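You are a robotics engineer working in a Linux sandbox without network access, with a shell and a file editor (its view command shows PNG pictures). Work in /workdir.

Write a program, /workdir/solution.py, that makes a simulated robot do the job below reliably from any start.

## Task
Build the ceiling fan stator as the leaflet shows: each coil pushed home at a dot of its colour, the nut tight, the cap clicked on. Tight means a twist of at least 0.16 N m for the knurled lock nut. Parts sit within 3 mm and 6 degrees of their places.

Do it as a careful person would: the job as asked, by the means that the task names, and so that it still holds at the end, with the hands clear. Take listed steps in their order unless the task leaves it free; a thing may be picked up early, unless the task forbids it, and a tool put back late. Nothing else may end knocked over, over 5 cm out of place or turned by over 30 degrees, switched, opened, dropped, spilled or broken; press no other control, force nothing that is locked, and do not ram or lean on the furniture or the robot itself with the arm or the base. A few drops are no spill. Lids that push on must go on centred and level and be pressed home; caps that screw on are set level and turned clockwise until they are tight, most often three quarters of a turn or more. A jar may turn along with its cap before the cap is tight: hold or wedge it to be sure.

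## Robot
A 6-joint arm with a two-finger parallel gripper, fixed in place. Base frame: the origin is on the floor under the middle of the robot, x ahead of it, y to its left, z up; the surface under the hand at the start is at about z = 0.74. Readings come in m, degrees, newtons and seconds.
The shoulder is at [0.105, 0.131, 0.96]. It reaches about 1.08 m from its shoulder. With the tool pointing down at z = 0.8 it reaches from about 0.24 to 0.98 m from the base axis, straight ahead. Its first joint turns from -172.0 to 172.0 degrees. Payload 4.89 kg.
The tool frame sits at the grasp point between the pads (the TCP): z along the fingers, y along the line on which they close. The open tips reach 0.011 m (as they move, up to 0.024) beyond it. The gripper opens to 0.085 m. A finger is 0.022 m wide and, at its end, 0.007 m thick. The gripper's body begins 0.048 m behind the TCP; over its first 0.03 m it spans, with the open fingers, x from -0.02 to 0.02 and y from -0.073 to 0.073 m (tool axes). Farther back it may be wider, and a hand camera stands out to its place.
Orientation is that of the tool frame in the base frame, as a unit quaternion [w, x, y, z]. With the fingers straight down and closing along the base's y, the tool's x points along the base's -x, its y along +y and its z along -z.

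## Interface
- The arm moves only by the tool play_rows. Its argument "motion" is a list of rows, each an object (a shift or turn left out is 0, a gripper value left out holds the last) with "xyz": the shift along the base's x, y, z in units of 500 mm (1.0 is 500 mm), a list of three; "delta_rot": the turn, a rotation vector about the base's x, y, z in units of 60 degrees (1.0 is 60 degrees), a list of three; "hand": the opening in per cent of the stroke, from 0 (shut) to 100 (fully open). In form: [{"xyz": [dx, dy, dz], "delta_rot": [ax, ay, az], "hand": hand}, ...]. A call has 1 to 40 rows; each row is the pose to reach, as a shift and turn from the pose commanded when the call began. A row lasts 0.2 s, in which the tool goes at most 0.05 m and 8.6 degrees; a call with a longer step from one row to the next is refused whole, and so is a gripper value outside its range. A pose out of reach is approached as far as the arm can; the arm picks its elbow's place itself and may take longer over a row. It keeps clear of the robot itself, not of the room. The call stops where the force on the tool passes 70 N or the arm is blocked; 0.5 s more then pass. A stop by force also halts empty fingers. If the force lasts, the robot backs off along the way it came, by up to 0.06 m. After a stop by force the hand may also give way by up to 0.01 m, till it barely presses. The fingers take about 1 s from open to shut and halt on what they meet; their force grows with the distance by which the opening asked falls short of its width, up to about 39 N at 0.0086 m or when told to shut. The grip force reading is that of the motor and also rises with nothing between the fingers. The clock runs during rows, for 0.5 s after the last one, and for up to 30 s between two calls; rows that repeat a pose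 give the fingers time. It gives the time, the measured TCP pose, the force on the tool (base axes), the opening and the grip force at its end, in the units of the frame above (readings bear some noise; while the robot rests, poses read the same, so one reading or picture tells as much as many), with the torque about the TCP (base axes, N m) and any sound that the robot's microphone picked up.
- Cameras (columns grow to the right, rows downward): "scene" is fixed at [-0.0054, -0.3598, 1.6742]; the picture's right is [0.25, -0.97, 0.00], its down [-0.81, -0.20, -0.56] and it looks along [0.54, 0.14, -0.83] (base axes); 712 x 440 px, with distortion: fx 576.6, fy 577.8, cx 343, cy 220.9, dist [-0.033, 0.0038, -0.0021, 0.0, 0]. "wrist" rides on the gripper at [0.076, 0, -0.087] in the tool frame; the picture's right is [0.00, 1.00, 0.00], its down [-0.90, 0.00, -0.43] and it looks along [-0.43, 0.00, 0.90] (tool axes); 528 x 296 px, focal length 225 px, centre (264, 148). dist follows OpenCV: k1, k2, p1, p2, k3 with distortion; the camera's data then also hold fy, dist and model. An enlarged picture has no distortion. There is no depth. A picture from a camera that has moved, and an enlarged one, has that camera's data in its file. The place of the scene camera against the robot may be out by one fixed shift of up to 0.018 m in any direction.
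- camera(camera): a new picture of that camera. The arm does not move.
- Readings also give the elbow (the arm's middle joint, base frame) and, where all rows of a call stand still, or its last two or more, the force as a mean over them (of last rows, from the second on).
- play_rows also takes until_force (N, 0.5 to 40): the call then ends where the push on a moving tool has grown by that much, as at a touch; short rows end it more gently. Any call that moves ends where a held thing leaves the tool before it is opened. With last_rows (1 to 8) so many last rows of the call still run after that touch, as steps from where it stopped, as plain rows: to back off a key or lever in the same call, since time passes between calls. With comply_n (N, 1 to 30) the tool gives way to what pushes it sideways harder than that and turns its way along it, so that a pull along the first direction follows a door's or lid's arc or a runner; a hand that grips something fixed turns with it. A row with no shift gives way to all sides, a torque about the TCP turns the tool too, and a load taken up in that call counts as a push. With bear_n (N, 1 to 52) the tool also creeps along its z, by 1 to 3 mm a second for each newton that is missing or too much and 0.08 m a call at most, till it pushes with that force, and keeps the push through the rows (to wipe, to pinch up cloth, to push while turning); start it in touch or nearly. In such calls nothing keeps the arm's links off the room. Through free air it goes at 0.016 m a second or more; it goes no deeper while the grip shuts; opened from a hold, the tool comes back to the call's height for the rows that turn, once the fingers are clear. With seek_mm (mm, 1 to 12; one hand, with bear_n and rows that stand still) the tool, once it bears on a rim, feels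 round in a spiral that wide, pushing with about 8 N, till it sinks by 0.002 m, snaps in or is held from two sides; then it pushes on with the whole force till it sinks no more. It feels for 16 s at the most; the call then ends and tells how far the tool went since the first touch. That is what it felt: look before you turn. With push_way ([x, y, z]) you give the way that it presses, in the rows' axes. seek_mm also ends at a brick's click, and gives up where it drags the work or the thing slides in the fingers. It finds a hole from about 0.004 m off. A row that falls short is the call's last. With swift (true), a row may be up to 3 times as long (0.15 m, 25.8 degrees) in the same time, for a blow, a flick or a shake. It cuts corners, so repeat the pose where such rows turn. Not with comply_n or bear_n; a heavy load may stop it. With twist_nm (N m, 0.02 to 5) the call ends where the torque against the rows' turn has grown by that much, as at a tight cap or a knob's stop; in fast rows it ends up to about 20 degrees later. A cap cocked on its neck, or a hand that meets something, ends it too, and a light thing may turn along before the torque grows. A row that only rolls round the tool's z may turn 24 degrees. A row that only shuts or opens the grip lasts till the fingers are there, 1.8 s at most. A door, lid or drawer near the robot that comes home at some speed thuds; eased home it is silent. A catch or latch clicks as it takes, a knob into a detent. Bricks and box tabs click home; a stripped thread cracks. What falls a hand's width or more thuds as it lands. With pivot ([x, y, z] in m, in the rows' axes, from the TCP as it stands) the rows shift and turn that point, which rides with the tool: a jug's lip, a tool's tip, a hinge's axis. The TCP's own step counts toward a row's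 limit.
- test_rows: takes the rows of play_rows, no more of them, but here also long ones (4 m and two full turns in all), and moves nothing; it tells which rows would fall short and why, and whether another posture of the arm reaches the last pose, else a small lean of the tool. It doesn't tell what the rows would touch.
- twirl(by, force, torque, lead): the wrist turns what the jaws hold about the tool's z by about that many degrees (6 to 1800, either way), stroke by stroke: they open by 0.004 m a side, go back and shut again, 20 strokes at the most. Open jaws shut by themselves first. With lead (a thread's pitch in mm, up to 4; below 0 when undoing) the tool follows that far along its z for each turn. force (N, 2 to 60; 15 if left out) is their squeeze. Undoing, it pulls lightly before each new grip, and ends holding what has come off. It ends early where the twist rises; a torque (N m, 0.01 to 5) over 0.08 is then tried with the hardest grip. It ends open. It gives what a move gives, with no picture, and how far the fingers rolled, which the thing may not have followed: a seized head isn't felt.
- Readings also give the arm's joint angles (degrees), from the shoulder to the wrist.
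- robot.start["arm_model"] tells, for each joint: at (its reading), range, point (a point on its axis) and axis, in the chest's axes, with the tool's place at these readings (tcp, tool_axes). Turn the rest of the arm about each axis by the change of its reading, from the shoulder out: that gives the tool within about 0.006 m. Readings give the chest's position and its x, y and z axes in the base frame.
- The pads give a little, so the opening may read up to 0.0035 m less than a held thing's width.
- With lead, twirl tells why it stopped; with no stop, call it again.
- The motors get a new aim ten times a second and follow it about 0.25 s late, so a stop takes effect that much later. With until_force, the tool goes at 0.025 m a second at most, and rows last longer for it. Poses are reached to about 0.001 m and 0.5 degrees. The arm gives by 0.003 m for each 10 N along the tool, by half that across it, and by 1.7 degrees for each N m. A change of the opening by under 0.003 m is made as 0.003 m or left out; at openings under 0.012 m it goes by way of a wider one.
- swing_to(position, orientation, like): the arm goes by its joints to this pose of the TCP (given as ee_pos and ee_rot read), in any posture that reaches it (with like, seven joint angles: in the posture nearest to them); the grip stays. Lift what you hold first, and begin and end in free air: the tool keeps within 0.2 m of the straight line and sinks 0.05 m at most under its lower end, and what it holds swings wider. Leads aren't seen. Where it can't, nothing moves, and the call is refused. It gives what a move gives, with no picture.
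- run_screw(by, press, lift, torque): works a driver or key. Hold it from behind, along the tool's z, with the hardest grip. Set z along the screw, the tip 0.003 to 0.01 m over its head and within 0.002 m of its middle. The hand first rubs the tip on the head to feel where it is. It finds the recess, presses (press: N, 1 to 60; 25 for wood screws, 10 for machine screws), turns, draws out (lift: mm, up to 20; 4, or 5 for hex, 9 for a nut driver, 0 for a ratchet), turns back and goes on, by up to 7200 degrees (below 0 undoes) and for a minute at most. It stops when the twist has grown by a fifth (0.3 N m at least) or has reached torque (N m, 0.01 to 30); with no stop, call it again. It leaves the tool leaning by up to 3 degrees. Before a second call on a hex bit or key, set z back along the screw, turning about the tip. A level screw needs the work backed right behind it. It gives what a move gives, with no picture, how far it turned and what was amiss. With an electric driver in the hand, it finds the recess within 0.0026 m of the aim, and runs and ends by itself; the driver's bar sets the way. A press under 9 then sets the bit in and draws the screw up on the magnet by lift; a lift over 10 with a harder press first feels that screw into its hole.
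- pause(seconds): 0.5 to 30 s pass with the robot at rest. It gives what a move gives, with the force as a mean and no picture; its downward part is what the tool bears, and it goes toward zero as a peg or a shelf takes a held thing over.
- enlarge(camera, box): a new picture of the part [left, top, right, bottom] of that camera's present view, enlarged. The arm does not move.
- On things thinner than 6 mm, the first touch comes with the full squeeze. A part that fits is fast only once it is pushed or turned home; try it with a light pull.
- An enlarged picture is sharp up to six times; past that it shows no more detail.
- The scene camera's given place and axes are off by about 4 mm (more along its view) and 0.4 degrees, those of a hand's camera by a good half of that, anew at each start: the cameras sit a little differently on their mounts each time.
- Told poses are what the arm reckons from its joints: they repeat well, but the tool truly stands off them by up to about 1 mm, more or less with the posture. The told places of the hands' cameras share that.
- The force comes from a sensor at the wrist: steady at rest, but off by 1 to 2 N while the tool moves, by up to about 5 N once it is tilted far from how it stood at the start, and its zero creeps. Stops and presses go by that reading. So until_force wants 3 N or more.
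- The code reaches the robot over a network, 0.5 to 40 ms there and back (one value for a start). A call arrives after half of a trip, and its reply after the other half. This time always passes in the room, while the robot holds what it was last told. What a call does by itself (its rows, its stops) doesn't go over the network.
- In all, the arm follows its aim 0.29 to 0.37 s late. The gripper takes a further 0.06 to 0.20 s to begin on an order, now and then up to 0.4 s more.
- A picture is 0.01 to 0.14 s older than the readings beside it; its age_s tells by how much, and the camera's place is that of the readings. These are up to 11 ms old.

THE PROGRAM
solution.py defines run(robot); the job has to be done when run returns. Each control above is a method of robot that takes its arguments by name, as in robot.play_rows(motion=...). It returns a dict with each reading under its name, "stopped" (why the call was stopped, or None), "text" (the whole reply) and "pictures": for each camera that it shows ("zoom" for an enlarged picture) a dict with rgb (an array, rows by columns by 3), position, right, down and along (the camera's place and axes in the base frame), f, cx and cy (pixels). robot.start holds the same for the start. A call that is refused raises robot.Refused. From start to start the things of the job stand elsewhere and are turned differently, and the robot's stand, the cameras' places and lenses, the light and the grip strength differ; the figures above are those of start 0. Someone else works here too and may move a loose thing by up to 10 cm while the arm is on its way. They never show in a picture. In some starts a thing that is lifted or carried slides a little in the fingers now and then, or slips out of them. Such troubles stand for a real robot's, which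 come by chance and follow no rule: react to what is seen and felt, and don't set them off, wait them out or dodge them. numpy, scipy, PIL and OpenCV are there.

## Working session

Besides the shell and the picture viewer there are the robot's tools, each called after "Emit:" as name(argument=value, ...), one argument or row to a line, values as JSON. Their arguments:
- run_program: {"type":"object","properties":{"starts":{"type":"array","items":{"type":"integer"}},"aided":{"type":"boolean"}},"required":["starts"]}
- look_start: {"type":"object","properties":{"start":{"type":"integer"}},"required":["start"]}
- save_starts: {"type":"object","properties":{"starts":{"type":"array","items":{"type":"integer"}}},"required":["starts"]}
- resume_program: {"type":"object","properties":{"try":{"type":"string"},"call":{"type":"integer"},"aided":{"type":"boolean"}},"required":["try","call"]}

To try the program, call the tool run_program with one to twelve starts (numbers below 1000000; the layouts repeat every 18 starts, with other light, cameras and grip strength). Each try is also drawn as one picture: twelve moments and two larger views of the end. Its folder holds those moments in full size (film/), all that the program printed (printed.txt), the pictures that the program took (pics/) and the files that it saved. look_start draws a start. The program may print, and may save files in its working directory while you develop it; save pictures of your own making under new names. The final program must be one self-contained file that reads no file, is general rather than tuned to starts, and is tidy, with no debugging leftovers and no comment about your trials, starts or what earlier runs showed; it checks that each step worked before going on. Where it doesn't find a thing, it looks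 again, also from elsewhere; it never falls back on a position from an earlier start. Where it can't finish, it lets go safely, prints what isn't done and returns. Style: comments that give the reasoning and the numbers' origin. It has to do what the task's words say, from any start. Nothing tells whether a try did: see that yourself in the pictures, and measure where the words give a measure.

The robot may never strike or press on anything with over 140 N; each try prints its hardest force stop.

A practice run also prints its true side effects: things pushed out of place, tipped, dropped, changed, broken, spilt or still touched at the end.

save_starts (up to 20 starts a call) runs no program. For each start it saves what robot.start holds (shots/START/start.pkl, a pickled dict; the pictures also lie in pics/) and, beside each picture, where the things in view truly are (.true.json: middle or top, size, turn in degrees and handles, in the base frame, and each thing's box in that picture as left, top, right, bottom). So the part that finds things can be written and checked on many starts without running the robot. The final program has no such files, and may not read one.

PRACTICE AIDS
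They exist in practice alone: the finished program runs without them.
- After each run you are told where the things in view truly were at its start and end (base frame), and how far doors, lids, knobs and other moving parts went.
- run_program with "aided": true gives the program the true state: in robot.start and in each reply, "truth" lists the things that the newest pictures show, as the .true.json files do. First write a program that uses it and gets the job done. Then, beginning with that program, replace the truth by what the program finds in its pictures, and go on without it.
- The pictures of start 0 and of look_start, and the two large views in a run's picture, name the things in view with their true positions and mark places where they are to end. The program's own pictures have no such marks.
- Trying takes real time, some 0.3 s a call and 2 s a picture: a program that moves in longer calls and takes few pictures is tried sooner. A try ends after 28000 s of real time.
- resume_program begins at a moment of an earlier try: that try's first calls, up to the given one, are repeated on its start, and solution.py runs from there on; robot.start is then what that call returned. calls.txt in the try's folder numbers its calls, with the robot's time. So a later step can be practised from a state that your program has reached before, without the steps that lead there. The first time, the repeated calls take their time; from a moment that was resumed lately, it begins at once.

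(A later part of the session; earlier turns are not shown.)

```bash
cd /workdir && cat src/32_bench.py src/34_parts.py
```

```text
# ---------------------------------------------------------------- the work board
BOARD_THICKNESS = 0.012
STATOR_RADIUS = 0.075   # to the tips of the teeth
BOARD_RGB = np.array([150.0, 110.0, 60.0])


class Board:
    """The board that the stator stands on: a rectangle low..high in `frame`, whose origin lies
    on the board under the shaft."""

    def __init__(self, core, heading, low, high):
        self.core = core
        self.top = core[2] - CORE_HEIGHT + BOARD_THICKNESS
        self.frame = Pose([core[0], core[1], self.top], turn(UP, heading))
        self.low, self.high = np.array(low), np.array(high)

    @classmethod
    def find(cls, picture, core, phase):
        """Fit the outline to where the light wood ends. The battens hold the stator with its
        first red dot toward one end, so only a few degrees round `phase` are tried."""
        step, best = 0.001, None
        light = np.log(picture.rgb.astype(np.float32).sum(-1) + 15)
        out, along = np.arange(0.10, 0.42, step), np.arange(-0.11, 0.11, 0.004)
        for heading in phase + np.arange(-3, 3.1, 0.25):
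            origin = cls(core, heading, 0, 0).frame.p
            falls = []
            for side in heading + np.array([180, 270, 0, 90]):
                strip = origin + out[:, None, None] * level(side) + along[:, None] * level(side + 90)
                fall = -ndimage.gaussian_filter1d(picture.sample(light, strip), 2, axis=0, order=1)
                fall = np.median(fall * picture.shows(strip, 5), axis=1)
                # The first strong fall is the edge; farther ones belong to the table or the leaflet.
                start = np.argmax(fall > 0.4 * fall.max())
                at = start + fall[start:start + 8].argmax()
                falls.append((fall[at], out[at]))
            strength, reach = np.array(falls).T
            if best is None or strength.sum() > best[0]:
                best = (strength.sum(), cls(core, heading, -reach[:2], reach[2:]))
        return best[1]

    def inside_by(self, points):
        """How far points lie inside the outline (negative outside)."""
        uv = self.frame.to_local(points)[..., :2]
        return np.minimum(uv - self.low, self.high - uv).min(-1)

    def ground(self, points):
        return np.where(self.inside_by(points) > 0, self.top, self.top - BOARD_THICKNESS)

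    def support(self, points):
        """What a part that falls there comes to lie on: the ground or the stator."""
        return np.where(self.from_shaft(points) < STATOR_RADIUS, self.core[2], self.ground(points))

    def from_shaft(self, points):
        return np.linalg.norm((points - self.core)[..., :2], axis=-1)

    def grid(self, step, inset=0.0):
        u, v = np.meshgrid(*[np.linspace(a + inset, b - inset, int((b - a) / step)) for a, b in zip(self.low, self.high)])
        return self.frame.to_world(np.dstack([u, v, np.zeros_like(u)]))


# ---------------------------------------------------------------- how the parts look
# Each material as measured on close pictures: its colours, the spread of the two tints of
# colour_features(), and how dark and bright it gets in shade and gloss. The second blue is a
# flange's thin edge blurred into the copper.
MATERIALS = {
    "red": ([(168, 42, 27)], (0.06, 0.035), (0.25, 1.2)),
    "yellow": ([(184, 138, 19)], (0.035, 0.045), (0.22, 1.3)),
    "blue": ([(40, 67, 105), (85, 72, 80)], (0.05, 0.035), (0.25, 1.35)),
    "copper": ([(159, 76, 23)], (0.07, 0.035), (0.3, 1.5)),
    "white": ([(185, 165, 124)], (0.02, 0.02), (0.7, 1.25)),
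    "brass": ([(116, 79, 24)], (0.03, 0.03), (0.45, 1.6)),
    "shade": ([(32, 21, 8)], (0.06, 0.06), (0.3, 1.6)),
    "steel": ([(115, 102, 75)], (0.025, 0.025), (0.8, 2.3)),
    "seal": ([(55, 47, 35)], (0.02, 0.025), (0.7, 3.0)),
    "grey": ([(55, 47, 35)], (0.02, 0.025), (0.55, 1.3)),
    "fibre": ([(143, 54, 29)], (0.04, 0.025), (0.6, 1.2)),
    "black": ([(30, 27, 22)], (0.025, 0.03), (0.35, 1.5)),
}


def colour_features(rgb):
    """Red over green, green over blue and log brightness. The 15 calms the noise in the dark."""
    r, g, b = np.moveaxis(rgb, -1, 0)
    total = r + g + b + 15
    return np.stack([(r - g) / total, (g - b) / total, np.log(total / (BOARD_RGB.sum() + 15))], -1)


class View(Picture):
    """A hand camera picture that tells for each pixel how much it speaks for a material."""

    def __init__(self, data, mount, board, wood, parts):
        super().__init__(data, mount)
        smooth = cv2.GaussianBlur(self.rgb.astype(np.float32), (0, 0), 0.8)
        # Exposure and cast change from picture to picture: the bare board serves as grey card.
        grid = board.grid(0.003)
        seen = self.sample(smooth, grid)[self.shows(grid, 1)]
        tint = colour_features(seen * (BOARD_RGB / wood)) - colour_features(BOARD_RGB)
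        bare = seen[(np.abs(tint) < (0.035, 0.035, 0.7)).all(-1)]
        self.wood = np.median(bare, axis=0) if len(bare) > 20 else wood
        self.features = colour_features(smooth * (BOARD_RGB / self.wood)).astype(np.float32)
        # The picture's histogram, with the known parts left out, tells how common each colour is anyway.
        rest = np.ones(self.rgb.shape[:2], bool)
        for part in parts:
            rest &= self.gap_to(part.kind, part.pose) > 0.003
        size = np.array([0.02, 0.02, 0.15])
        cells = np.clip((self.features + (0.4, 0.4, 3.3)) / size, 0, (59, 49, 31)).astype(int)
        cells = np.ravel_multi_index(np.moveaxis(cells, -1, 0), (60, 50, 32))
        counts = np.bincount(cells[rest], minlength=60 * 50 * 32).reshape(60, 50, 32) / max(1, rest.sum())
        self.common = np.log(ndimage.gaussian_filter(counts, 0.8) / size.prod() + 1.0).ravel()[cells]
        self.maps = {}

    def gap_to(self, kind, pose):
        """Per pixel: how far it lies outside the outline of a part at this pose, in metres."""
        outside = np.ones(self.rgb.shape[:2], np.uint8)
        pixels = self.project(pose.to_world(kind.samples[2.0][:, :3])).clip(-5000, 5000)
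        cv2.fillConvexPoly(outside, cv2.convexHull(np.rint(pixels).astype(np.int32)), 0)
        if outside.all():
            return outside * np.inf
        return cv2.distanceTransform(outside, cv2.DIST_L2, 3) * self.pose.to_local(pose.p)[2] / self.f[0]

    def evidence(self, material):
        """Per pixel, from -1 to 1: is this colour likelier on the material than anywhere else?"""
        if material not in self.maps:
            colours, tints, gains = MATERIALS[material]
            own = -np.inf
            for rgb in colours:
                limits = colour_features(np.outer(gains, rgb))[:, 2]
                # The shade of the material that is as bright as the pixel, as far as there is one.
                gain = (np.exp(self.features[..., 2].clip(*limits)) * (BOARD_RGB.sum() + 15) - 15) / sum(rgb)
                misses = (self.features - colour_features(gain[..., None] * rgb)) / (*tints, 0.15)
                volume = 2 * np.pi * np.prod(tints) * (np.ptp(limits) + 0.38)   # of that Gaussian tube
                own = np.maximum(own, -0.5 * (misses ** 2).sum(-1) - np.log(volume))
            self.maps[material] = np.tanh((own - self.common) / 2).astype(np.float32)
        return self.maps[material]

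    def stack(self, materials, blur):
        """The evidence maps one under the other, blurred by that many pixels."""
        key = (materials, round(blur * 2) / 2)
        if key not in self.maps:
            self.maps[key] = np.vstack([cv2.GaussianBlur(self.evidence(m), (0, 0), max(key[1], 0.5))
                                        for m in materials])
        return self.maps[key]


def cell_middles(a, b, step):
    count = max(1, int(round(abs(b - a) / step)))
    return a + (b - a) * (np.arange(count) + 0.5) / count, abs(b - a) / count


def coil_surface(colour, step):
    """Patches (points, normal, area of each point, material) in mm. The hole runs along x through
    two 22 x 28 flanges; the winding between them stands back by 1 mm."""
    octant = [(0, 11, (6.3, 11), (0, 14), colour), (0, 11, (0, 6.3), (7.3, 14), colour),
              (1, 11, (9, 11), (0, 14), colour), (2, 14, (9, 11), (0, 11), colour),
              (1, 10, (0, 9), (0, 13), "copper"), (2, 13, (0, 9), (0, 10), "copper")]
    for axis, depth, first, second, material in octant:
        (a, da), (b, db) = cell_middles(*first, step), cell_middles(*second, step)
        points = np.insert(np.array(list(product(a, b)), float), axis, depth, axis=1)
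        for signs in product((1, -1), repeat=3):
            yield points * signs, np.eye(3)[axis] * signs, da * db, material


def turned_surface(profile, step):
    """The same for a profile of (r, z) to (r, z) strokes, drawn with the outside on their left."""
    for r0, z0, r1, z1, material in profile:
        length = np.hypot(r1 - r0, z1 - z0)
        places, width = cell_middles(0, length, step)
        for s in places / length:
            r, z = r0 + (r1 - r0) * s, z0 + (z1 - z0) * s
            angles, arc = cell_middles(0, 2 * np.pi, step / r)
            out = np.column_stack([np.cos(angles), np.sin(angles), np.zeros_like(angles)])
            yield out * r + UP * z, (out * (z0 - z1) + UP * (r1 - r0)) / length, width * arc * r, material


class Kind:
    """A kind of part: its size, how its surface looks and the ways it can lie."""

    def __init__(self, name, size, surface, is_round):
        self.name, self.is_round = name, is_round
        self.half = np.array(size) / 2000
        self.materials = tuple(dict.fromkeys(patch[3] for patch in surface(3.0)))
        self.samples = {}
        for step in (3.5, 2.0, 1.0):
            patches = [np.column_stack([p / 1000, np.broadcast_to(n, p.shape),
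                                        np.tile([a, self.materials.index(m)], (len(p), 1))])
                       for p, n, a, m in surface(step)]
            self.samples[step] = np.vstack(patches).astype(np.float32)
        if is_round:
            angles = [(0, 0, 0)] + list(product(range(0, 360, 20), (25, 50, 70, 90), (0,)))
        else:
            angles = list(product(range(0, 180, 15), range(-60, 91, 30), range(0, 180, 30)))
        self.attitudes = Rotation.from_euler("ZYX", angles, degrees=True).as_matrix()

    @classmethod
    def coil(cls, colour):
        return cls(colour + " coil", (22, 22, 28), lambda step: coil_surface(colour, step), False)

    @classmethod
    def ring(cls, name, diameter, height, side, face):
        """A part that looks alike from both ends; `face` lists (outer r, inner r, material).
        A side that mirrors its surroundings has no material."""
        r, z = diameter / 2, height / 2
        profile = [stroke for a, b, m in face for stroke in ((b, z, a, z, m), (a, -z, b, -z, m))]
        profile += [(r, z, r, -z, side)] if side else []
        return cls(name, (diameter, diameter, height), lambda step: turned_surface(profile, step), True)

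    def depth_below(self, R):
        """How far the lowest point lies under the middle at orientations R."""
        up = np.abs(R[..., 2, :])
        if self.is_round:
            return self.half[0] * np.hypot(up[..., 0], up[..., 1]) + self.half[2] * up[..., 2]
        return up @ self.half

    def outside_by(self, pose, points):
        """About how far points lie outside the part's hull."""
        local = np.abs(pose.to_local(points))
        if self.is_round:
            local[:, 0] = local[:, 1] = np.hypot(local[:, 0], local[:, 1])
        return (local - self.half).max(-1)


COILS = {colour: Kind.coil(colour) for colour in ("red", "yellow", "blue")}
CUP = Kind.ring("joint cup", 56, 11, "white", [(28, 12, "white")])
SPACER = Kind.ring("spacer", 23, 20, "brass", [(11.5, 7.5, "brass"), (7.5, 0, "shade")])
BEARING = Kind.ring("bearing", 35, 11, None, [(17.5, 14.5, "steel"), (14.5, 10.7, "seal"), (10.7, 7.7, "steel")])
WASHER = Kind.ring("washer", 28, 2, "fibre", [(14, 8.4, "fibre")])
NUT = Kind.ring("nut", 34, 12, "grey", [(17, 7.5, "grey")])
CAP = Kind("cap", (21, 21, 18), lambda step: turned_surface(
    [(0, 9, 6.5, 9, "black"), (6.5, 9, 10.5, 4, "black"), (10.5, 4, 10.5, -9, "black"),
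     (10.5, -9, 0, -9, "black")], step), True)
PEG_HEIGHT = 0.010   # the washer waits on a stepped peg
KINDS = [*COILS.values(), CUP, SPACER, BEARING, WASHER, NUT, CAP]


# ---------------------------------------------------------------- fitting parts to pictures
def match(kind, views, p, R, step):
    """For poses (p, R), by material: the evidence summed over what the part would cover, and that area.

    The sum is largest where the model covers all pixels of its materials and no others."""
    samples = kind.samples[step]
    points, normals, areas, material = samples[:, :3].T, samples[:, 3:6].T, samples[:, 6], samples[:, 7]
    by_material = np.eye(len(kind.materials), dtype=np.float32)[material.astype(int)]
    total, covered = 0.0, 0.0
    for view in views:
        rows, cols = view.rgb.shape[:2]
        Rc, pc = (view.pose.R.T @ R).astype(np.float32), view.pose.to_local(p).astype(np.float32)
        x, y, z = (Rc[:, i] @ points + pc[:, i:i + 1] for i in range(3))
        facing = -np.einsum("kij,ki->kj", Rc, pc) @ normals - (points * normals).sum(0)
        pixels = np.maximum(facing, 0) * areas / (z * z * z)
        (fx, fy), (cx, cy) = view.f.tolist(), view.centre.tolist()
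        u, v = x / z * fx + cx, y / z * fy + cy
        u[(v < 0) | (v > rows - 1)] = -2
        maps = view.stack(kind.materials, 0.35 * step / 1000 * fx / float(np.median(pc[:, 2])))
        total += (cv2.remap(maps, u, v + material * rows, cv2.INTER_LINEAR) * pixels) @ by_material
        covered += pixels @ by_material
    return total, covered


def refine(kind, views, pose, freedom, step, floor=None):
    """Climb to the best match. Each row of `freedom` is a way to vary the pose (shift and rotation
    vector, base axes) and gives the first search width. With `floor` the part's lowest point stays
    at that height. Returns (summed evidence, pose)."""
    rng = np.random.default_rng(0)
    freedom = np.array(freedom, float)
    count = 16 * len(freedom)
    mean, spread = np.zeros(len(freedom)), np.eye(len(freedom))

    def poses(x):
        change = x @ freedom
        p, R = pose.p + change[:, :3], Rotation.from_rotvec(change[:, 3:]).as_matrix() @ pose.R
        if floor is not None:
            p[:, 2] = floor + kind.depth_below(R)
        return p, R

    for _ in range(6 + len(freedom)):
        offsets = rng.standard_normal((count // 2, len(freedom))) @ np.linalg.cholesky(spread).T
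        tries = mean + np.vstack([offsets, -offsets])
        best = tries[np.argsort(-match(kind, views, *poses(tries), step)[0].sum(1))[:count // 6]]
        spread = 0.2 * spread + 0.8 * (best - mean).T @ (best - mean) / len(best)
        mean = best.mean(0)
    p, R = poses(mean[None])
    return match(kind, views, p, R, step)[0].sum(), Pose(p[0], R[0])


def ways(shifts, by, axes=(), degrees=0.0):
    """Rows for refine(): shifts of `by` along some vectors, turns of `degrees` about others."""
    return ([np.r_[np.multiply(s, by), 0, 0, 0] for s in shifts]
            + [np.r_[0, 0, 0, np.multiply(a, np.radians(degrees))] for a in axes])


def quality_of(kind, views, pose):
    """Up to 1: how well a part at this pose explains the pictures. A true one gets over 0.3."""
    evidence, covered = (sums[0] for sums in match(kind, views, pose.p[None], pose.R[None], 1.0))
    # A thin part seen edge on would fit any scrap of its colour, so it has to fill its full face.
    face = sum(np.pi * kind.half[0] ** 2 * 1e6 / view.pose.to_local(pose.p)[2] ** 2 for view in views)
    quality = evidence.sum() / max(covered.sum(), 0.6 * face)
    # A patch of something larger, such as paper or a finger, has the same colour all round it.
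    for view in views:
        gap = view.gap_to(kind, pose)
        band = (gap > 0.002) & (gap < 0.006)
        alike = np.mean(view.evidence(kind.materials[0])[band] > 0) if band.any() else 1.0
        quality -= 2 * max(0.0, alike - 0.1) / len(views)
    return float(quality)


class Part:
    """A part as seen. `resting` tells that it lies flat on a known level."""

    def __init__(self, kind, pose, quality, resting):
        self.kind, self.pose, self.quality, self.resting = kind, pose, quality, resting

    @property
    def upright(self):
        return self.resting and abs(self.pose.R[2, 2]) > 0.99

    def overlaps(self, other):
        return np.linalg.norm((self.pose.p - other.pose.p)[:2]) < 0.72 * (self.kind.half[0] + other.kind.half[0])


def laid_flat(kind, R):
    """The orientations near R in which the part can lie on a level surface."""
    ups = (R[:, 2], frame_on(R[:, 2], UP + 1e-6)[:, 0]) if kind.is_round else R.T
    ups = [up * np.sign(up[2]) for up in ups if abs(up[2]) > 0.55]
    return [Rotation.align_vectors([UP], [up])[0].as_matrix() @ R for up in ups]


def look_alikes(kind, R):
    """A coil that is rolled by a quarter turn about its hole looks much the same."""
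    return [R] if kind.is_round else [R, R @ turn((1, 0, 0), 90)]


def unlikely(kind, pose, board):
    """0 to 0.5: how far a pose would have the part float beside the board or sink into it."""
    points = pose.to_world(kind.samples[3.5][:, :3])
    if points[:, 2].min() > board.top - 0.003:
        fault = -board.inside_by(pose.p)
    else:
        fault = np.minimum(board.inside_by(points), board.top - points[:, 2]).max()
    return float(np.clip((fault - 0.002) / 0.01, 0, 0.5))


def fit_part(kind, views, guess, board, close):
    """The part whose middle is within some 12 mm of `guess`, a point on its ground. Only `close`
    pictures from well apart can tell the height of a part that lies on something unknown."""
    level_ways, step = np.eye(3)[:2], 1.0 if close else 2.0
    floors = [guess[2]]
    if abs(board.inside_by(guess)) < 0.025:
        floors = [board.top, board.top - BOARD_THICKNESS]
    if kind is WASHER:
        floors.append(board.top + PEG_HEIGHT)

    def turns(R):
        return R.T[:2] if kind.is_round else np.eye(3)

    shifts = np.array(list(product(range(-12, 13, 4), range(-12, 13, 4), (0,)))) / 1000
    R = np.repeat(kind.attitudes, len(shifts), axis=0)
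    leaning, flat = [], []
    for floor in floors:
        p = np.r_[guess[:2], floor] + shifts + UP * kind.depth_below(kind.attitudes)[:, None, None]
        scores = match(kind, views, p.reshape(-1, 3), R, 3.5)[0].sum(1).reshape(p.shape[:2])
        starts = [Pose(p[i, scores[i].argmax()], kind.attitudes[i]) for i in np.argsort(-scores.max(1))[:4]]
        fits = [refine(kind, views, s, ways(level_ways, 0.002, turns(s.R), 10), 2.0, floor) for s in starts]
        pose = max(fits, key=first)[1]
        for R1 in look_alikes(kind, pose.R):
            leaning.append(refine(kind, views, Pose(pose.p, R1), ways(level_ways, 0.001, turns(R1), 4), step, floor))
        for laid in (R1 for R0 in laid_flat(kind, pose.R) for R1 in look_alikes(kind, R0)):
            spin = [] if kind.is_round and abs(laid[2, 2]) > 0.9 else [UP]
            flat.append(refine(kind, views, Pose(pose.p, laid), ways(level_ways, 0.0015, spin, 5), step, floor))

    def likeliest(fits):
        return max(((total - abs(total) * unlikely(kind, pose, board), pose) for total, pose in fits), key=first)

    total, pose = likeliest(leaning)
    if close:
        free = refine(kind, views, pose, ways(np.diag([1, 1, 3]), 0.002, turns(pose.R), 6), step)
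        total, pose = max((total, pose), (0.85 * free[0], free[1]), key=first)
    # Most parts lie flat, above all away from the board's edge. If that explains the pictures
    # nearly as well, it is the surer pose.
    flat_total, flat_pose = likeliest(flat)
    resting = bool(flat_total > total * (0.85 if board.inside_by(pose.p) > 0.02 else 0.92))
    pose = flat_pose if resting else pose
    return Part(kind, pose, quality_of(kind, views, pose), resting)


def find_blobs(kind, views, board, centre, half):
    """Points on the ground round `centre` over which all views show the kind's materials."""
    step = 0.002
    grid = level_grid(centre, half, step)
    grid[..., 2] = board.support(grid)
    size = 0.55 * kind.half[0] / step
    blob, own = np.inf, np.inf
    for view in views:
        seen = [view.sample(view.evidence(m), grid + UP * 1.3 * kind.half[2]).clip(0) for m in kind.materials]
        some = np.max(seen, axis=0)
        blob = np.minimum(blob, cv2.GaussianBlur(some, (0, 0), size) - cv2.GaussianBlur(some, (0, 0), 2.5 * size))
        own = np.minimum(own, cv2.GaussianBlur(seen[0], (0, 0), 1.5 * size))
    peaks = (blob == ndimage.maximum_filter(blob, int(3 * size))) & (blob > 0.12) & (own > 0.02)
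    return grid[peaks][np.argsort(-blob[peaks])]
```

```bash
cd /workdir && cat src/40_arm.py src/50_eyes.py
```

```text
# ---------------------------------------------------------------- the arm
OPEN = 0.085
CAMERA_AT = np.array([0.076, 0.0, -0.087])  # in the tool frame
ROLL_LIMIT = 168.0   # the last joint turns 175 degrees either way; some is kept for corrections


def tip_reach(opening):
    """How far the finger tips stand beyond the TCP. They ride on 57.5 mm links, which gives
    the stated 11 mm when open and 24 mm when shut."""
    return np.sqrt(0.0575 ** 2 - (opening / 2 - 0.0055) ** 2) - 0.033


class Kinematics:
    """Closed-form inverse kinematics (elbow up, wrist unflipped) from robot.start["arm_model"]."""

    def __init__(self, start):
        model = start["arm_model"]
        base, shoulder, _, elbow, wrist1, wrist2, _ = np.array(model["point"]) + start["chest position"]
        across, wrist2_axis = np.array(model["axis"])[[1, 5]]
        tcp, tool_z = np.array(model["tcp"]) + start["chest position"], np.array(model["tool_axes"])[2]
        self.base = np.array([base[0], base[1], shoulder[2]])
        self.upper_arm = np.linalg.norm(np.cross(elbow - shoulder, across))
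        self.forearm = np.linalg.norm(np.cross(wrist1 - elbow, across))
        self.side = (wrist2 - base) @ across
        self.wrist = abs((tcp - wrist2) @ wrist2_axis)
        self.hand = (tcp - wrist2) @ tool_z

    def solve(self, pose):
        """(roll of the last joint, points along the arm from hand to elbow), or None."""
        z = pose.R[:, 2]
        centre = pose.p - self.hand * z
        span = np.linalg.norm((centre - self.base)[:2])
        if span < 2 * self.side:
            return None
        ahead = level(heading_of(centre - self.base) - np.degrees(np.arcsin(self.side / span)))
        across = np.cross(UP, ahead)
        if abs(z @ across) > 0.94:   # within 20 degrees of the wrist's singular posture
            return None
        wrist2 = centre - self.wrist * unit(np.cross(z, across))
        wrist1 = wrist2 - self.side * across
        reach = wrist1 - self.base
        length = np.linalg.norm(reach)
        # The last 8 mm of reach are left unused: the straight elbow could not correct anything.
        if not 0.25 < length < self.upper_arm + self.forearm - 0.008:
            return None
        along = (self.upper_arm ** 2 - self.forearm ** 2 + length ** 2) / (2 * length)
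        lift = np.sqrt(self.upper_arm ** 2 - along ** 2)
        elbow = self.base + unit(reach) * along + np.cross(unit(reach), across) * lift
        roll = np.degrees(np.arctan2(pose.R[:, 0] @ across, pose.R[:, 1] @ across))
        return float(roll), np.array([centre, wrist2, wrist1, elbow])

    def reaches(self, pose):
        solved = self.solve(pose)
        return solved is not None and abs(solved[0]) <= ROLL_LIMIT

    def with_roll(self, p, z, roll):
        """The pose at p whose fingers point along z, with the last joint at `roll`."""
        centre = p - self.hand * z
        span = max(np.linalg.norm((centre - self.base)[:2]), self.side)
        across = level(heading_of(centre - self.base) - np.degrees(np.arcsin(self.side / span)) + 90)
        y = unit(across - z * (z @ across))
        return Pose(p, turn(z, roll) @ np.column_stack([np.cross(y, z), y, z]))

    def roll_of(self, pose):
        rest = self.with_roll(pose.p, pose.R[:, 2], 0.0).R
        return float(np.degrees(np.arctan2(pose.R[:, 0] @ rest[:, 1], pose.R[:, 0] @ rest[:, 0])))


class Trouble(Exception):
    """A step did not go as planned; the hand is freed and the step tried again."""


class Misfit(Trouble):
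    """A part did not go where it belongs; the stator is measured anew before the next try."""


class Stuck(Exception):
    """Trying again would not help."""


class Arm:
    """Absolute poses on top of play_rows, whose rows count from the commanded pose."""

    def __init__(self, robot):
        self.robot = robot
        self.kinematics = Kinematics(robot.start)
        self.reading = robot.start
        self.aim, self.aim_sure = self.pose, True
        self.grip = OPEN
        self.load_width = None

    @property
    def pose(self):
        w, x, y, z = self.reading["ee_rot"]
        return Pose(self.reading["ee_pos"], Rotation.from_quat([x, y, z, w]).as_matrix())

    @property
    def opening(self):
        return self.reading["opening"]

    def heard(self, *sounds):
        lines = [line for line in self.reading["text"].splitlines() if line.startswith("heard")]
        return any(sound in line for line in lines for sound in sounds)

    def take(self, reply):
        """Note the reply of a call after which the commanded pose is only roughly known."""
        self.reading, self.aim_sure = reply, False
        self.aim = self.pose
        return reply

    def play(self, poses, grip=None, **options):
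        """Run one row per pose. Returns False if the robot stopped short."""
        self.grip = self.grip if grip is None else float(np.clip(grip, 0, OPEN))
        while poses:
            # A rotation vector flips at half a turn, so a call ends before that.
            turns = [turn_between(self.aim.R, pose.R) for pose in poses[:40]]
            count = next((i for i, t in enumerate(turns) if np.linalg.norm(t) > 165), len(turns))
            rows = [{"xyz": ((pose.p - self.aim.p) / 0.5).tolist(), "delta_rot": (t / 60).tolist(),
                     "hand": 100 * self.grip / OPEN} for pose, t in zip(poses[:count], turns)]
            self.reading = self.robot.play_rows(motion=rows, **options)
            self.aim, poses = poses[count - 1], poses[count:]
            if self.reading["stopped"] or "bear_n" in options:
                self.take(self.reading)
            if self.load_width and self.opening < self.load_width - 0.005:
                self.load_width = None
                raise Trouble("the part slipped out of the fingers")
            if self.reading["stopped"]:
                return False
        return True

    def line(self, start, end, step=0.048, via=(), turning=(0, 1)):
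        """Poses from start to end by way of the points `via`; the tool turns over the share
        `turning` of the way. The last joint is interpolated by its angle, so that it never takes
        the short way round through its stop."""
        za, zb = start.R[:, 2], end.R[:, 2]
        ra, rb = self.kinematics.roll_of(start), self.kinematics.roll_of(end)
        corners = np.array([start.p, *via, end.p])
        marks = np.r_[0, np.cumsum(np.linalg.norm(np.diff(corners, axis=0), axis=1) + 1e-9)]
        count = max(1, int(np.ceil(marks[-1] / step - 1e-3)))
        while True:
            shares = np.arange(1, count + 1) / count
            points = np.column_stack([np.interp(shares * marks[-1], marks, c) for c in corners.T])
            poses = [self.kinematics.with_roll(p, unit(za + (zb - za) * s), ra + (rb - ra) * s)
                     for p, s in zip(points, np.interp(shares, turning, (0, 1)))]
            worst = max(np.linalg.norm(turn_between(a.R, b.R)) for a, b in zip([start] + poses, poses))
            if worst <= 8.2:   # a row may turn 8.6 degrees
                return poses
            count = max(count + 1, int(count * worst / 8.2))

    def follow(self, poses, grip=None):
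        """Run poses through free air and come to rest. There the measured pose equals the
        commanded one, which removes what a stop by force has left unknown."""
        goal = poses[-1]
        if not self.play(poses + [goal] * 2, grip):
            # Empty fingers that slide off something count as losing it, which does no harm.
            if self.load_width or "held thing" not in self.reading["stopped"]:
                raise Trouble("the arm was " + self.reading["stopped"])
            self.go(goal, step=0.02)
        if not self.aim_sure:
            self.aim, self.aim_sure = self.pose, True
            if np.linalg.norm(self.pose.p - goal.p) > 0.0004:
                self.go(goal)

    def go(self, goal, grip=None, step=0.048):
        self.follow(self.line(self.aim, goal, step), grip)

    def feel(self, goal, force, step=0.003, creep=0.0):
        """Go toward `goal` till the push has grown by `force`, and return whether it did. The stop
        takes effect 0.3 s late, which against a stiff thing adds 10 N for each millimetre of row,
        so the last `creep` of the way is done in rows of 1 mm."""
        way = goal.p - self.aim.p
        slow = goal.shifted(-way * min(1.0, creep / (np.linalg.norm(way) + 1e-9)))
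        poses = self.line(self.aim, slow, step) + (self.line(slow, goal, 0.001) if creep else [])
        return not self.play(poses, until_force=force)

    def bear(self, force, seconds, **options):
        """Push along the fingers with this force."""
        self.play([self.aim] * round(seconds / 0.2), bear_n=force, **options)

        self.load_width = None
        self.play([self.aim], opening)
        return self.opening


# ---------------------------------------------------------------- looking
SIGHT = unit([-0.225, 0.0, 0.974])   # in the tool frame: a line of sight well over the finger tips


def stance(target, distance, heading, tilt=0.0):
    """The tool pose from which the hand camera sees `target` along SIGHT."""
    R = tool_down(heading, tilt)
    return Pose(target - R @ (SIGHT * distance + CAMERA_AT), R)


class Eyes:
    """The hand camera."""

    def __init__(self, robot, arm):
        self.robot, self.arm = robot, arm
        self.mount = np.zeros(6)
        self.wood = BOARD_RGB
        self.whole = Picture(robot.start["pictures"]["wrist"])
        self.on_tool = arm.pose.inverse() * self.whole.told

    def snap(self, target=None, zoom=1.0):
        """Picture data, enlarged round `target` if there is one."""
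        if target is None:
            return self.robot.camera(camera="wrist")["pictures"]["wrist"]
        self.whole.pose = self.arm.pose * self.on_tool
        size = np.array(self.whole.rgb.shape[1::-1])
        half = size / 2 / zoom
        middle = np.clip(self.whole.project(target), half, size - half)
        box = np.r_[middle - half, middle + half].tolist()
        return self.robot.enlarge(camera="wrist", box=box)["pictures"]["zoom"]

    def view(self, target, zoom, board, parts):
        view = View(self.snap(target, zoom), self.mount, board, self.wood, parts)
        self.wood = view.wood
        return view


def spot_stator(robot, arm, eyes):
    """A first guess (centre, phase) from the scene camera, else from the hand camera up high."""
    middle = np.array([0.55, 0.0, TABLE_Z + CORE_HEIGHT])   # of what the arm can reach
    pictures = list(robot.start["pictures"].values())
    for side in (0.0, -0.35, 0.35, None):
        score, centre, phase = max((find_dot_ring(Picture(data), middle, 0.6) for data in pictures), key=first)
        if score > 0.68:   # the ring scores 0.8 or more, clutter 0.55 at most
            return centre, phase
        if side is not None:
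            target = middle + (0, side, 0)
            arm.go(stance(target, 0.42, heading_of(-target)))
            pictures = [eyes.snap(), robot.camera(camera="scene")["pictures"]["scene"]]
    raise Trouble("the stator is not to be seen")


def view_dots(arm, eyes, centre, phase):
    """Four unlike views of the dots, which fix both the stator's place and how the hand camera sits
    on its mount. Returns the views and a better (centre, phase)."""
    home, views = heading_of(-centre), []
    for distance, swing, tilt, zoom in ((0.32, 60, 0, 2.4), (0.19, 0, 0, 1.5), (0.26, 0, 28, 2), (0.24, -60, 0, 1.9)):
        arm.go(stance(centre, distance, home + swing, tilt), grip=OPEN)
        picture = Picture(eyes.snap(centre, zoom))
        score, seen_at, seen_phase = find_dot_ring(picture, centre, 0.11)
        # The colours repeat after half a turn; the numbering must not jump between views.
        seen_phase += 180 * round((phase - seen_phase) / 180)
        dots = dot_pixels(picture, seen_at, seen_phase) if score > 0.5 else {}
        if len(dots) >= 5:
            centre, phase = seen_at, seen_phase
            views.append((picture, dots))
    if len(views) < 3:
        raise Trouble("the stator's dots do not show")
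    centre, phase, _, rms = adjust_bundle(views, centre, phase, 0.01)
    if rms > 1.0:
        raise Trouble("the views of the stator disagree")
    return views, centre, phase


def feel_core_height(arm, centre, phase):
    """Pictures give the height only to a millimetre, so the shut fingers touch a bare tooth."""
    heading = phase + 30 * round((heading_of(-centre) - phase) / 30)
    on_tooth = Pose(centre + level(heading) * 0.066 + UP * tip_reach(0), tool_down(heading))
    arm.go(on_tooth.shifted(UP * 0.09), grip=0)
    arm.go(on_tooth.shifted(UP * 0.005))
    if not arm.feel(on_tooth.shifted(-UP * 0.005), 4, step=0.001):
        raise Trouble("there is no tooth where the pictures show one")
    arm.bear(5, 1.2)
    height = arm.pose.p[2] - tip_reach(0)
    arm.go(on_tooth.shifted(UP * 0.09))
    return height


def measure_stator(arm, eyes, centre, phase, height=None):
    """The stator's (centre, phase) to a few tenths of a millimetre, which a coil needs to find its tooth."""
    views, centre, phase = view_dots(arm, eyes, centre, phase)
    centre[2] = height or feel_core_height(arm, centre, phase)
    centre, phase, eyes.mount, _ = adjust_bundle(views, centre, phase, 0.00005)
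    return centre, phase


def measure_board(arm, eyes, core, phase):
    """The board's outline, from a picture whose rows run along it."""
    across = min((phase + 90, phase - 90), key=lambda heading: level(heading) @ core)
    arm.go(stance(core, 0.46, across), grip=OPEN)
    picture = Picture(eyes.snap(), eyes.mount)
    board = Board.find(picture, core, phase)
    grid = board.grid(0.005)
    eyes.wood = np.median(picture.sample(picture.rgb, grid)[picture.shows(grid)], axis=0)
    return board
```

```bash
cd /workdir && cat src/60_plan.py src/70_bench.py
```

```text
# ---------------------------------------------------------------- keeping clear of things
SHAFT_HEIGHT = 0.069   # over the core
ROOMY = 0.005          # a gap that the errors of arm and pictures do not use up


def thin_out(points, cell):
    """One point per cube of this size, and the number of points that each stands for."""
    cubes = np.floor(points / cell).astype(np.int64) @ (1, 1 << 16, 1 << 32)
    _, index, counts = np.unique(cubes, return_index=True, return_counts=True)
    return points[index], counts


def fixed_points(board):
    """Points on the board's upper edge and on the stator with its coils and shaft."""
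    edge = board.grid(0.002)
    edge = np.vstack([edge[0], edge[-1], edge[:, 0], edge[:, -1]] * 3)   # thrice, so as not to pass for strays
    disc = level_grid(board.core + UP * 0.007, STATOR_RADIUS, 0.004)
    shaft = [board.core + level(h) * 0.008 + UP * z for h in range(0, 360, 45)
             for z in np.arange(0, SHAFT_HEIGHT + 0.006, 0.004)]
    return np.vstack([edge, disc[board.from_shaft(disc) < STATOR_RADIUS], shaft])


def hand_boxes(opening):
    """Lower and upper corners of boxes in the tool frame that hold the hand's half with y > 0.
    All but the first two have 4 mm to spare, as their sizes are less sure."""
    y, tip = opening / 2, tip_reach(opening)
    boxes = np.array([
        [-0.011, y, tip - 0.019, 0.011, y + 0.008, tip],             # end of the finger
        [-0.0135, y, tip - 0.038, 0.0135, y + 0.018, tip - 0.019],   # its root
        [-0.024, 0, tip - 0.055, 0.024, y + 0.037, tip - 0.038],     # links
        [-0.024, 0, -0.078, 0.024, 0.074, tip - 0.055],              # body
        [-0.044, 0, -0.110, 0.044, 0.074, -0.074],
        [-0.049, 0, -0.230, 0.049, 0.049, -0.110],                   # flange and force sensor
        [0.040, 0, -0.125, 0.100, 0.021, -0.066]])                   # camera
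    return boxes[:, :3], boxes[:, 3:]


class Obstacles:
    """Points on everything that the hand must not touch, and the ground under them."""

    def __init__(self, points, board, kinematics):
        self.points, self.board, self.kinematics = points.astype(np.float32), board, kinematics
        self.tree = cKDTree(points)

    def gap(self, pose, opening, load=None):
        """The room round hand, wrist and `load` (a Grasp) at this pose; -1 if it is out of reach."""
        if not self.kinematics.reaches(pose):
            return -1.0
        low, high = hand_boxes(opening)
        if load:
            half = np.abs(load.in_hand.R) @ load.kind.half
            low, high = np.vstack([low, load.in_hand.p - half]), np.vstack([high, load.in_hand.p + half])
        local = pose.to_local(self.points)
        local[:, 1] = np.abs(local[:, 1])
        local = local[((local > low.min(0) - 0.012) & (local < high.max(0) + 0.012)).all(1), None]
        gaps = np.r_[np.maximum(low - local, local - high).max(-1).min(-1), [0.012] * 3]
        # The ground's height is known to a millimetre, so less room will do there.
        picks = np.array(list(product((0, 1), repeat=3)), bool)[:, None]
        corners = np.where(picks, high, low).reshape(-1, 3)
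        corners = pose.to_world(np.vstack([corners, corners * (1, -1, 1)]))
        over_ground = (corners[:, 2] - self.board.ground(corners)).min() + 0.003
        # Wrist housings and forearm are balls of 70 mm.
        joints = self.kinematics.solve(pose)[1]
        balls = np.vstack([joints[:3], joints[2] + np.outer((0.2, 0.4), joints[3] - joints[2])])
        round_arm = min(self.tree.query(balls, k=[3])[0].min(), balls[:, 2].min() - self.board.top) - 0.07
        # The two nearest points may be strays of the stereo matcher.
        return float(min(np.partition(gaps, 2)[2], over_ground, round_arm))

    def approach_gap(self, pose, opening):
        """The same for the way in along the fingers, and for the way down to that."""
        back = [backed_off(pose, share * APPROACH) for share in (0, 0.5, 1)]
        return min(self.gap(p, opening) for p in back + [back[-1].shifted(UP * 0.05)])


# ---------------------------------------------------------------- choosing a grasp
APPROACH = 0.035
STAND_TILTS = (-58, 35)   # beyond these tilts the hand's body or its camera comes down to the board
# How far the finger tips pass a part's middle. They stay 2 mm or more over its foot, and over the
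# cup's rim when they bring the spacer.
TIPS_PAST = {CUP: 0.0015, SPACER: 0.001, BEARING: 0.003, WASHER: 0.003, NUT: 0.0035, CAP: 0.005,
             **{kind: 0.006 for kind in COILS.values()}}


def backed_off(pose, by):
    return pose.shifted(-pose.R[:, 2] * by)


class Grasp:
    """A way to take a part. Only a part that is taken straight from above while it stands upright
    is `final`, fit to be mounted; any other is set down on the board first."""

    def __init__(self, part, R, width, past, spare):
        self.kind, self.width, self.opening = part.kind, width, min(OPEN, width + 2 * spare)
        self.pose = Pose(part.pose.p - R[:, 2] * (tip_reach(width) - past), R)
        self.in_hand = self.pose.inverse() * part.pose
        along_hole = not part.kind.is_round and abs(self.in_hand.R[1, 0]) > 0.5
        self.final = part.upright and R[2, 2] < -0.9999 and past > 0 and not along_hole

    def tilt_to_lay(self, axes):
        """The least tilt of the hand that brings one of these axes of the part upright, if any."""
        ups = [sign * self.in_hand.R[:, axis] for axis in axes for sign in (1, -1)]
        tilts = [np.degrees(np.arctan2(-up[0], -up[2])) for up in ups if abs(up[1]) < 0.15]
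        return min((t for t in tilts if STAND_TILTS[0] <= t <= STAND_TILTS[1]), key=abs, default=None)

    def set_down_tilt(self):
        """Upright if that can be done; else a part is laid flat, to be stood up from there."""
        standing = self.tilt_to_lay([2])
        if standing is not None:
            return standing
        if not self.kind.is_round:
            return self.tilt_to_lay([0, 1])
        tilt = np.degrees(np.arcsin(-self.pose.R[2, 0]))
        return tilt if abs(self.pose.R[2, 1]) < 0.15 and tilt <= STAND_TILTS[1] else None


def grasp_options(part):
    """(cost, Grasp) pairs. The cost counts the steps still to come, and a little for awkwardness."""
    kind, R = part.kind, part.pose.R
    if kind.is_round:
        ring = frame_on(R[:, 2], UP + (1e-6, 0, 0))
        pinches = [(ring @ level(heading), 2 * kind.half[0]) for heading in range(0, 360, 15)]
    else:
        pinches = [(sign * R[:, i], 2 * kind.half[i]) for i in range(3) for sign in (1, -1)]
    for y, width in pinches:
        if abs(y[2]) > 0.7:
            continue
        down = frame_on(y, -UP)[:, 0]
        for tilt in (0, 10, -10, 20, -20, 28, -30, 33, -38, -45, -51, -56):
            z = turn(y, -tilt) @ down
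            # A shallow grip and a narrow opening are for tight spots, such as beside the board's edge.
            for shallow, tight in product(range(3 if TIPS_PAST[kind] >= 0.005 else 1), (0, 1)):
                grasp = Grasp(part, np.column_stack([np.cross(y, z), y, z]), width,
                              TIPS_PAST[kind] - 0.004 * shallow, 0.003 if tight else 0.006)
                if grasp.set_down_tilt() is not None:
                    steps = 0 if grasp.final else 1 if grasp.tilt_to_lay([2]) is not None else 2
                    yield 4 * steps + abs(tilt) / 30 + 3 * abs(y[2]) + 1.5 * (shallow + tight), grasp


def plan_grasp(part, obstacles, failed=()):
    """The (cost, Grasp) that is cheapest once lack of room is counted in; None if there is none.
    Grasps like those at the poses `failed` are shunned."""
    best = None
    for cost, grasp in sorted(grasp_options(part), key=first):
        if best and cost >= best[0]:
            break
        gap = obstacles.approach_gap(grasp.pose, grasp.opening)
        if gap < -0.008:
            continue
        cost += 0.5 * (1000 * max(0.0, ROOMY - gap)) ** 2 + abs(obstacles.kinematics.roll_of(grasp.pose)) / 200
        cost += 10 * sum(np.linalg.norm(pose.p - grasp.pose.p) < 0.02 and abs(pose.R[:, 1] @ grasp.pose.R[:, 1]) > 0.95
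                         and angle_between(pose.R[:, 2], grasp.pose.R[:, 2]) < 15 for pose in failed)
        if best is None or cost < best[0]:
            best = (cost, grasp)
    return best


def plan_set_down(grasp, obstacles, near):
    """The tool pose that sets the held part on a free spot of the board from which the next grasp
    is easy, or None."""
    board, tilt = obstacles.board, grasp.set_down_tilt()
    tilt = 0.0 if tilt is None else tilt
    spots = board.grid(0.015, inset=0.015 + grasp.kind.half[0]).reshape(-1, 3)
    on_board = obstacles.points[obstacles.points[:, 2] > board.top + 0.003]
    room = cKDTree(on_board[:, :2]).query(spots[:, :2], k=[3])[0][:, 0] - grasp.kind.half[0]
    merit = np.minimum(room, 0.05) - 0.04 * np.linalg.norm((spots - near)[:, :2], axis=1)
    enough = 1.0 if grasp.tilt_to_lay([2]) is not None else 6.5   # cost of the plain next grasp
    best, tried = None, 0
    for spot in spots[np.argsort(-merit)[:120:3]]:
        for swing in (0, 30, -30, 60, -60, 90, -90, 120, -120, 150, -150):
            R = tool_down(heading_of(-spot) + swing, tilt)
            lying = Pose(spot + UP * grasp.kind.depth_below(R @ grasp.in_hand.R), R @ grasp.in_hand.R)
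            pose = Pose(lying.p - R @ grasp.in_hand.p, R)
            if obstacles.approach_gap(pose, grasp.width + 0.012) < ROOMY - 0.001:
                continue
            flat = min(laid_flat(grasp.kind, lying.R), key=lambda F: np.linalg.norm(turn_between(F, lying.R)))
            then = plan_grasp(Part(grasp.kind, Pose(lying.p, flat), 1.0, True), obstacles)
            if then and (best is None or then[0] < best[0]):
                best = (then[0], pose)
            tried += 1
            if best and (best[0] < enough or tried >= 30):
                return best[1]


def round_the_stator(start, end, core, radius):
    """Corners of the level way from start to end that keeps this far from the shaft."""
    a, b = (start - core)[:2], (end - core)[:2]
    sweep = (heading_of(b) - heading_of(a) + 180) % 360 - 180
    normal = np.array([b[1] - a[1], a[0] - b[0]])
    corners = []
    for share in np.linspace(0, 1, 2 + int(abs(sweep) / 12))[1:-1]:
        out = level(heading_of(a) + share * sweep)
        straight = (normal @ a) / (normal @ out[:2])
        corners.append(np.r_[core[:2], start[2] + share * (end[2] - start[2])] + out * max(radius, straight))
    return corners


# ---------------------------------------------------------------- what lies on the bench
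COIL_HOME = 0.0585      # from the shaft to the middle of a coil that lies against the hub
TOOTH_DROP = 0.0066     # from the core's top to the middle of a tooth
MAYBE, LIKELY, SURE = 0.12, 0.3, 0.4   # qualities: worth a close look; worth avoiding; fit to be taken


class Bench:
    """Keeps track of the loose parts and the obstacles, and moves the hand between them."""

    def __init__(self, arm, eyes, board, phase):
        self.arm, self.eyes, self.board, self.phase = arm, eyes, board, phase
        self.cloud = np.zeros((0, 3))
        self.parts = []
        self.surveys = 0

    def obstacles(self, without=None):
        """Known parts count with their true shape, everything else as stereo shows it."""
        cloud, shapes = self.cloud, []
        for part in self.parts:
            if part.quality >= LIKELY:
                cloud = self.apart_from(part, cloud)
                shapes += [part.pose.to_world(part.kind.samples[3.5][:, :3])] * (part is not without)
        return Obstacles(np.vstack([fixed_points(self.board), cloud, *shapes]), self.board, self.arm.kinematics)

    def apart_from(self, part, cloud):
        """Stereo fattens outlines by up to 10 mm. Beside the board, such points may also belong to
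        the things that a part has rolled against, so fewer are dropped there."""
        return cloud[part.kind.outside_by(part.pose, cloud) > np.where(self.board.inside_by(cloud) > -0.005, 0.011, 0.005)]

    def take_away(self, part):
        self.cloud = self.apart_from(part, self.cloud)
        self.parts.remove(part)

    def tooth(self, number, radius=COIL_HOME):
        """The pose of a coil on this tooth, its middle that far from the shaft."""
        heading = self.phase + 30 * number
        return Pose(self.board.core + level(heading) * radius - UP * TOOTH_DROP, turn(UP, heading))

    def travel(self, goal, grip=None, load=None):
        """Up, across and down to `goal`. A load goes low and round the stator, so that it neither
        falls far nor onto the work if it slips."""
        arm, obstacles, core = self.arm, self.obstacles(), self.board.core
        opening = load.width if load else OPEN
        best = None
        for height, turning in product((0.012, 0.055, 0.125) if load else (0.11, 0.18), ((0, 1), (0.5, 1), (0, 0.5))):
            start, end = (pose.shifted(UP * max(0.0, core[2] + height - pose.p[2])) for pose in (arm.aim, goal))
            via = round_the_stator(start.p, end.p, core, STATOR_RADIUS + 0.04) if load else ()
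            poses = arm.line(start, end, 0.03 if load else 0.048, via, turning)
            gap = min(obstacles.gap(pose, opening, load) for pose in poses)
            if best is None or gap > best[0] + 0.002:
                best = (gap, start, poses)
            if gap > 0.009:
                break
        _, start, poses = best
        if start.p[2] > arm.aim.p[2] + 0.001:
            arm.go(start, step=0.03)
        arm.follow(poses, grip)
        if poses[-1].p[2] > goal.p[2] + 0.0001:
            arm.go(goal, step=0.03)

    def look(self, target, distance, headings, stations):
        """Views of `target` from stations (shift sideways, zoom) in a row; the first two make a
        stereo pair. Far targets need a tilted hand. Returns None if no stance will do."""
        obstacles = self.obstacles()
        headings = sorted(headings, key=lambda heading: level(heading) @ target)[:2]
        for tilt, heading, farther in product(range(0, 50, 5), headings, (0, 0.05)):
            middle = stance(target, distance + farther, heading, tilt)
            inward = middle.R[:, 1] * (np.sign(middle.R[:, 1] @ (self.board.core - target)) or 1)
            poses = [middle.shifted(inward * shift) for shift, _ in stations]
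            if all(obstacles.gap(pose, OPEN) > 0.01 for pose in poses):
                break
        else:
            return None
        views = []
        for pose, (_, zoom) in zip(poses, stations):
            self.travel(pose, grip=OPEN)
            views.append(self.eyes.view(target, zoom, self.board, self.parts))
        self.note_obstacles(*sorted(views[:2], key=lambda view: view.pose.p @ middle.R[:, 1]), distance + farther)
        return views

    def note_obstacles(self, left, right, distance):
        points, colours = stereo_cloud(left, right, 0.45 * distance, 1.5 * distance)
        # Bare wood has too little pattern to be matched; the board is known anyway.
        tint = colour_features(colours * (BOARD_RGB / left.wood)) - colour_features(BOARD_RGB)
        bare = (np.abs(tint) < (0.03, 0.03, 0.35)).all(-1)
        bare &= self.board.inside_by(left.on_level(left.project(points), self.board.top)) > -0.002
        points = points[~bare & (points[:, 2] > self.board.ground(points) + 0.02 * distance)]
        points, counts = thin_out(points, 0.003)
        # What these pictures show replaces what was known, except for tall things: they may be thin
        # enough to be missed.
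        old = self.cloud
        stale = left.shows(old, 5) & right.shows(old, 5) & (old[:, 2] < self.board.top + 0.05)
        self.cloud = thin_out(np.vstack([points[counts >= 4], old[~stale]]), 0.003)[0]

    def is_loose(self, part):
        """Tells a loose part from one that is mounted, and from the stator's own colours."""
        if self.board.from_shaft(part.pose.p) < 0.012:
            return False
        on_teeth = [np.linalg.norm(part.pose.p - self.tooth(number).p) < 0.016 for number in range(12)]
        return not any(on_teeth) and self.board.inside_by(part.pose.p) > -0.16

    def note_part(self, part):
        """Add a part to the list, unless something at its place explains the pictures better."""
        rivals = [other for other in self.parts if other.overlaps(part)]
        if part.quality > MAYBE and self.is_loose(part) and all(o.quality < part.quality for o in rivals):
            self.parts = [other for other in self.parts if other not in rivals] + [part]

    def scan(self, target, kinds, skew=20):
        """Note the parts of these kinds within some 0.18 m of `target` along the board, 0.12 m across.
        The pair is taken askew to the board, since stereo misses edges that run along its base."""
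        views = self.look(target, 0.35, self.phase + skew + np.array([90, -90]), ((-0.03, 1.85), (0.03, 1.85)))
        for kind in kinds if views else ():
            for guess in find_blobs(kind, views, self.board, target, 0.26)[:12]:
                if self.board.inside_by(guess) > -0.16 and all(view.shows(guess, 10) for view in views):
                    self.note_part(fit_part(kind, views, guess, self.board, False))

    def survey(self, kinds):
        """Scan the board and its surroundings, each time from other places than the last."""
        board, again = self.board, self.surveys % 2
        self.surveys += 1
        (u0, v0), (u1, v1) = board.low + (0.04, 0.06), board.high - (0.02, 0.03)
        along = np.linspace(u0 - 0.06 * again, u1 + 0.04 * again, 3 + again)
        for i, u in enumerate(along):
            for v in (v0 - 0.02 * again, v1 + 0.03 * again)[::1 if i % 2 else -1]:
                self.scan(board.frame.to_world([u, v, 0.01]), kinds, -20 if again else 20)

    def examine(self, guess):
        """Look closely at a part from the list, just before it is taken, since it may have been
        moved. The third view, from well aside, tells its tilt. Returns the part as it is, or None."""
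        kind, target = guess.kind, guess.pose.p
        views = self.look(target, 0.26, self.phase + np.arange(45, 360, 90), ((-0.025, 2), (0.025, 2), (0.14, 3)))
        self.parts.remove(guess)
        if not views:
            return None
        places = [np.r_[target[:2], self.board.support(target)]]
        places += [blob for blob in find_blobs(kind, views[:2], self.board, target, 0.05)
                   if 0.008 < np.linalg.norm((blob - target)[:2]) < 0.035]
        for place in places:
            part = fit_part(kind, views, place, self.board, True)
            if part.quality > SURE and self.is_loose(part):
                self.parts = [other for other in self.parts if not other.overlaps(part)] + [part]
                return part
        if guess.quality > LIKELY:
            self.scan(target, [kind], -20)
        return None

    def locate(self, kind):
        """A loose part of this kind, freshly seen: an easy one first, to make room for the others."""
        def effort(part):
            if part.quality < LIKELY or kind.is_round:
                return 2 - part.quality
            return 0.5 * (not part.upright or self.board.inside_by(part.pose.p) < 0) + self.board.from_shaft(part.pose.p)

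        for search in range(3):
            if search:
                self.survey([kind])
            for _ in range(5):
                known = [part for part in self.parts if part.kind is kind]
                part = known and self.examine(min(known, key=effort))
                if part:
                    return part
        return None
```

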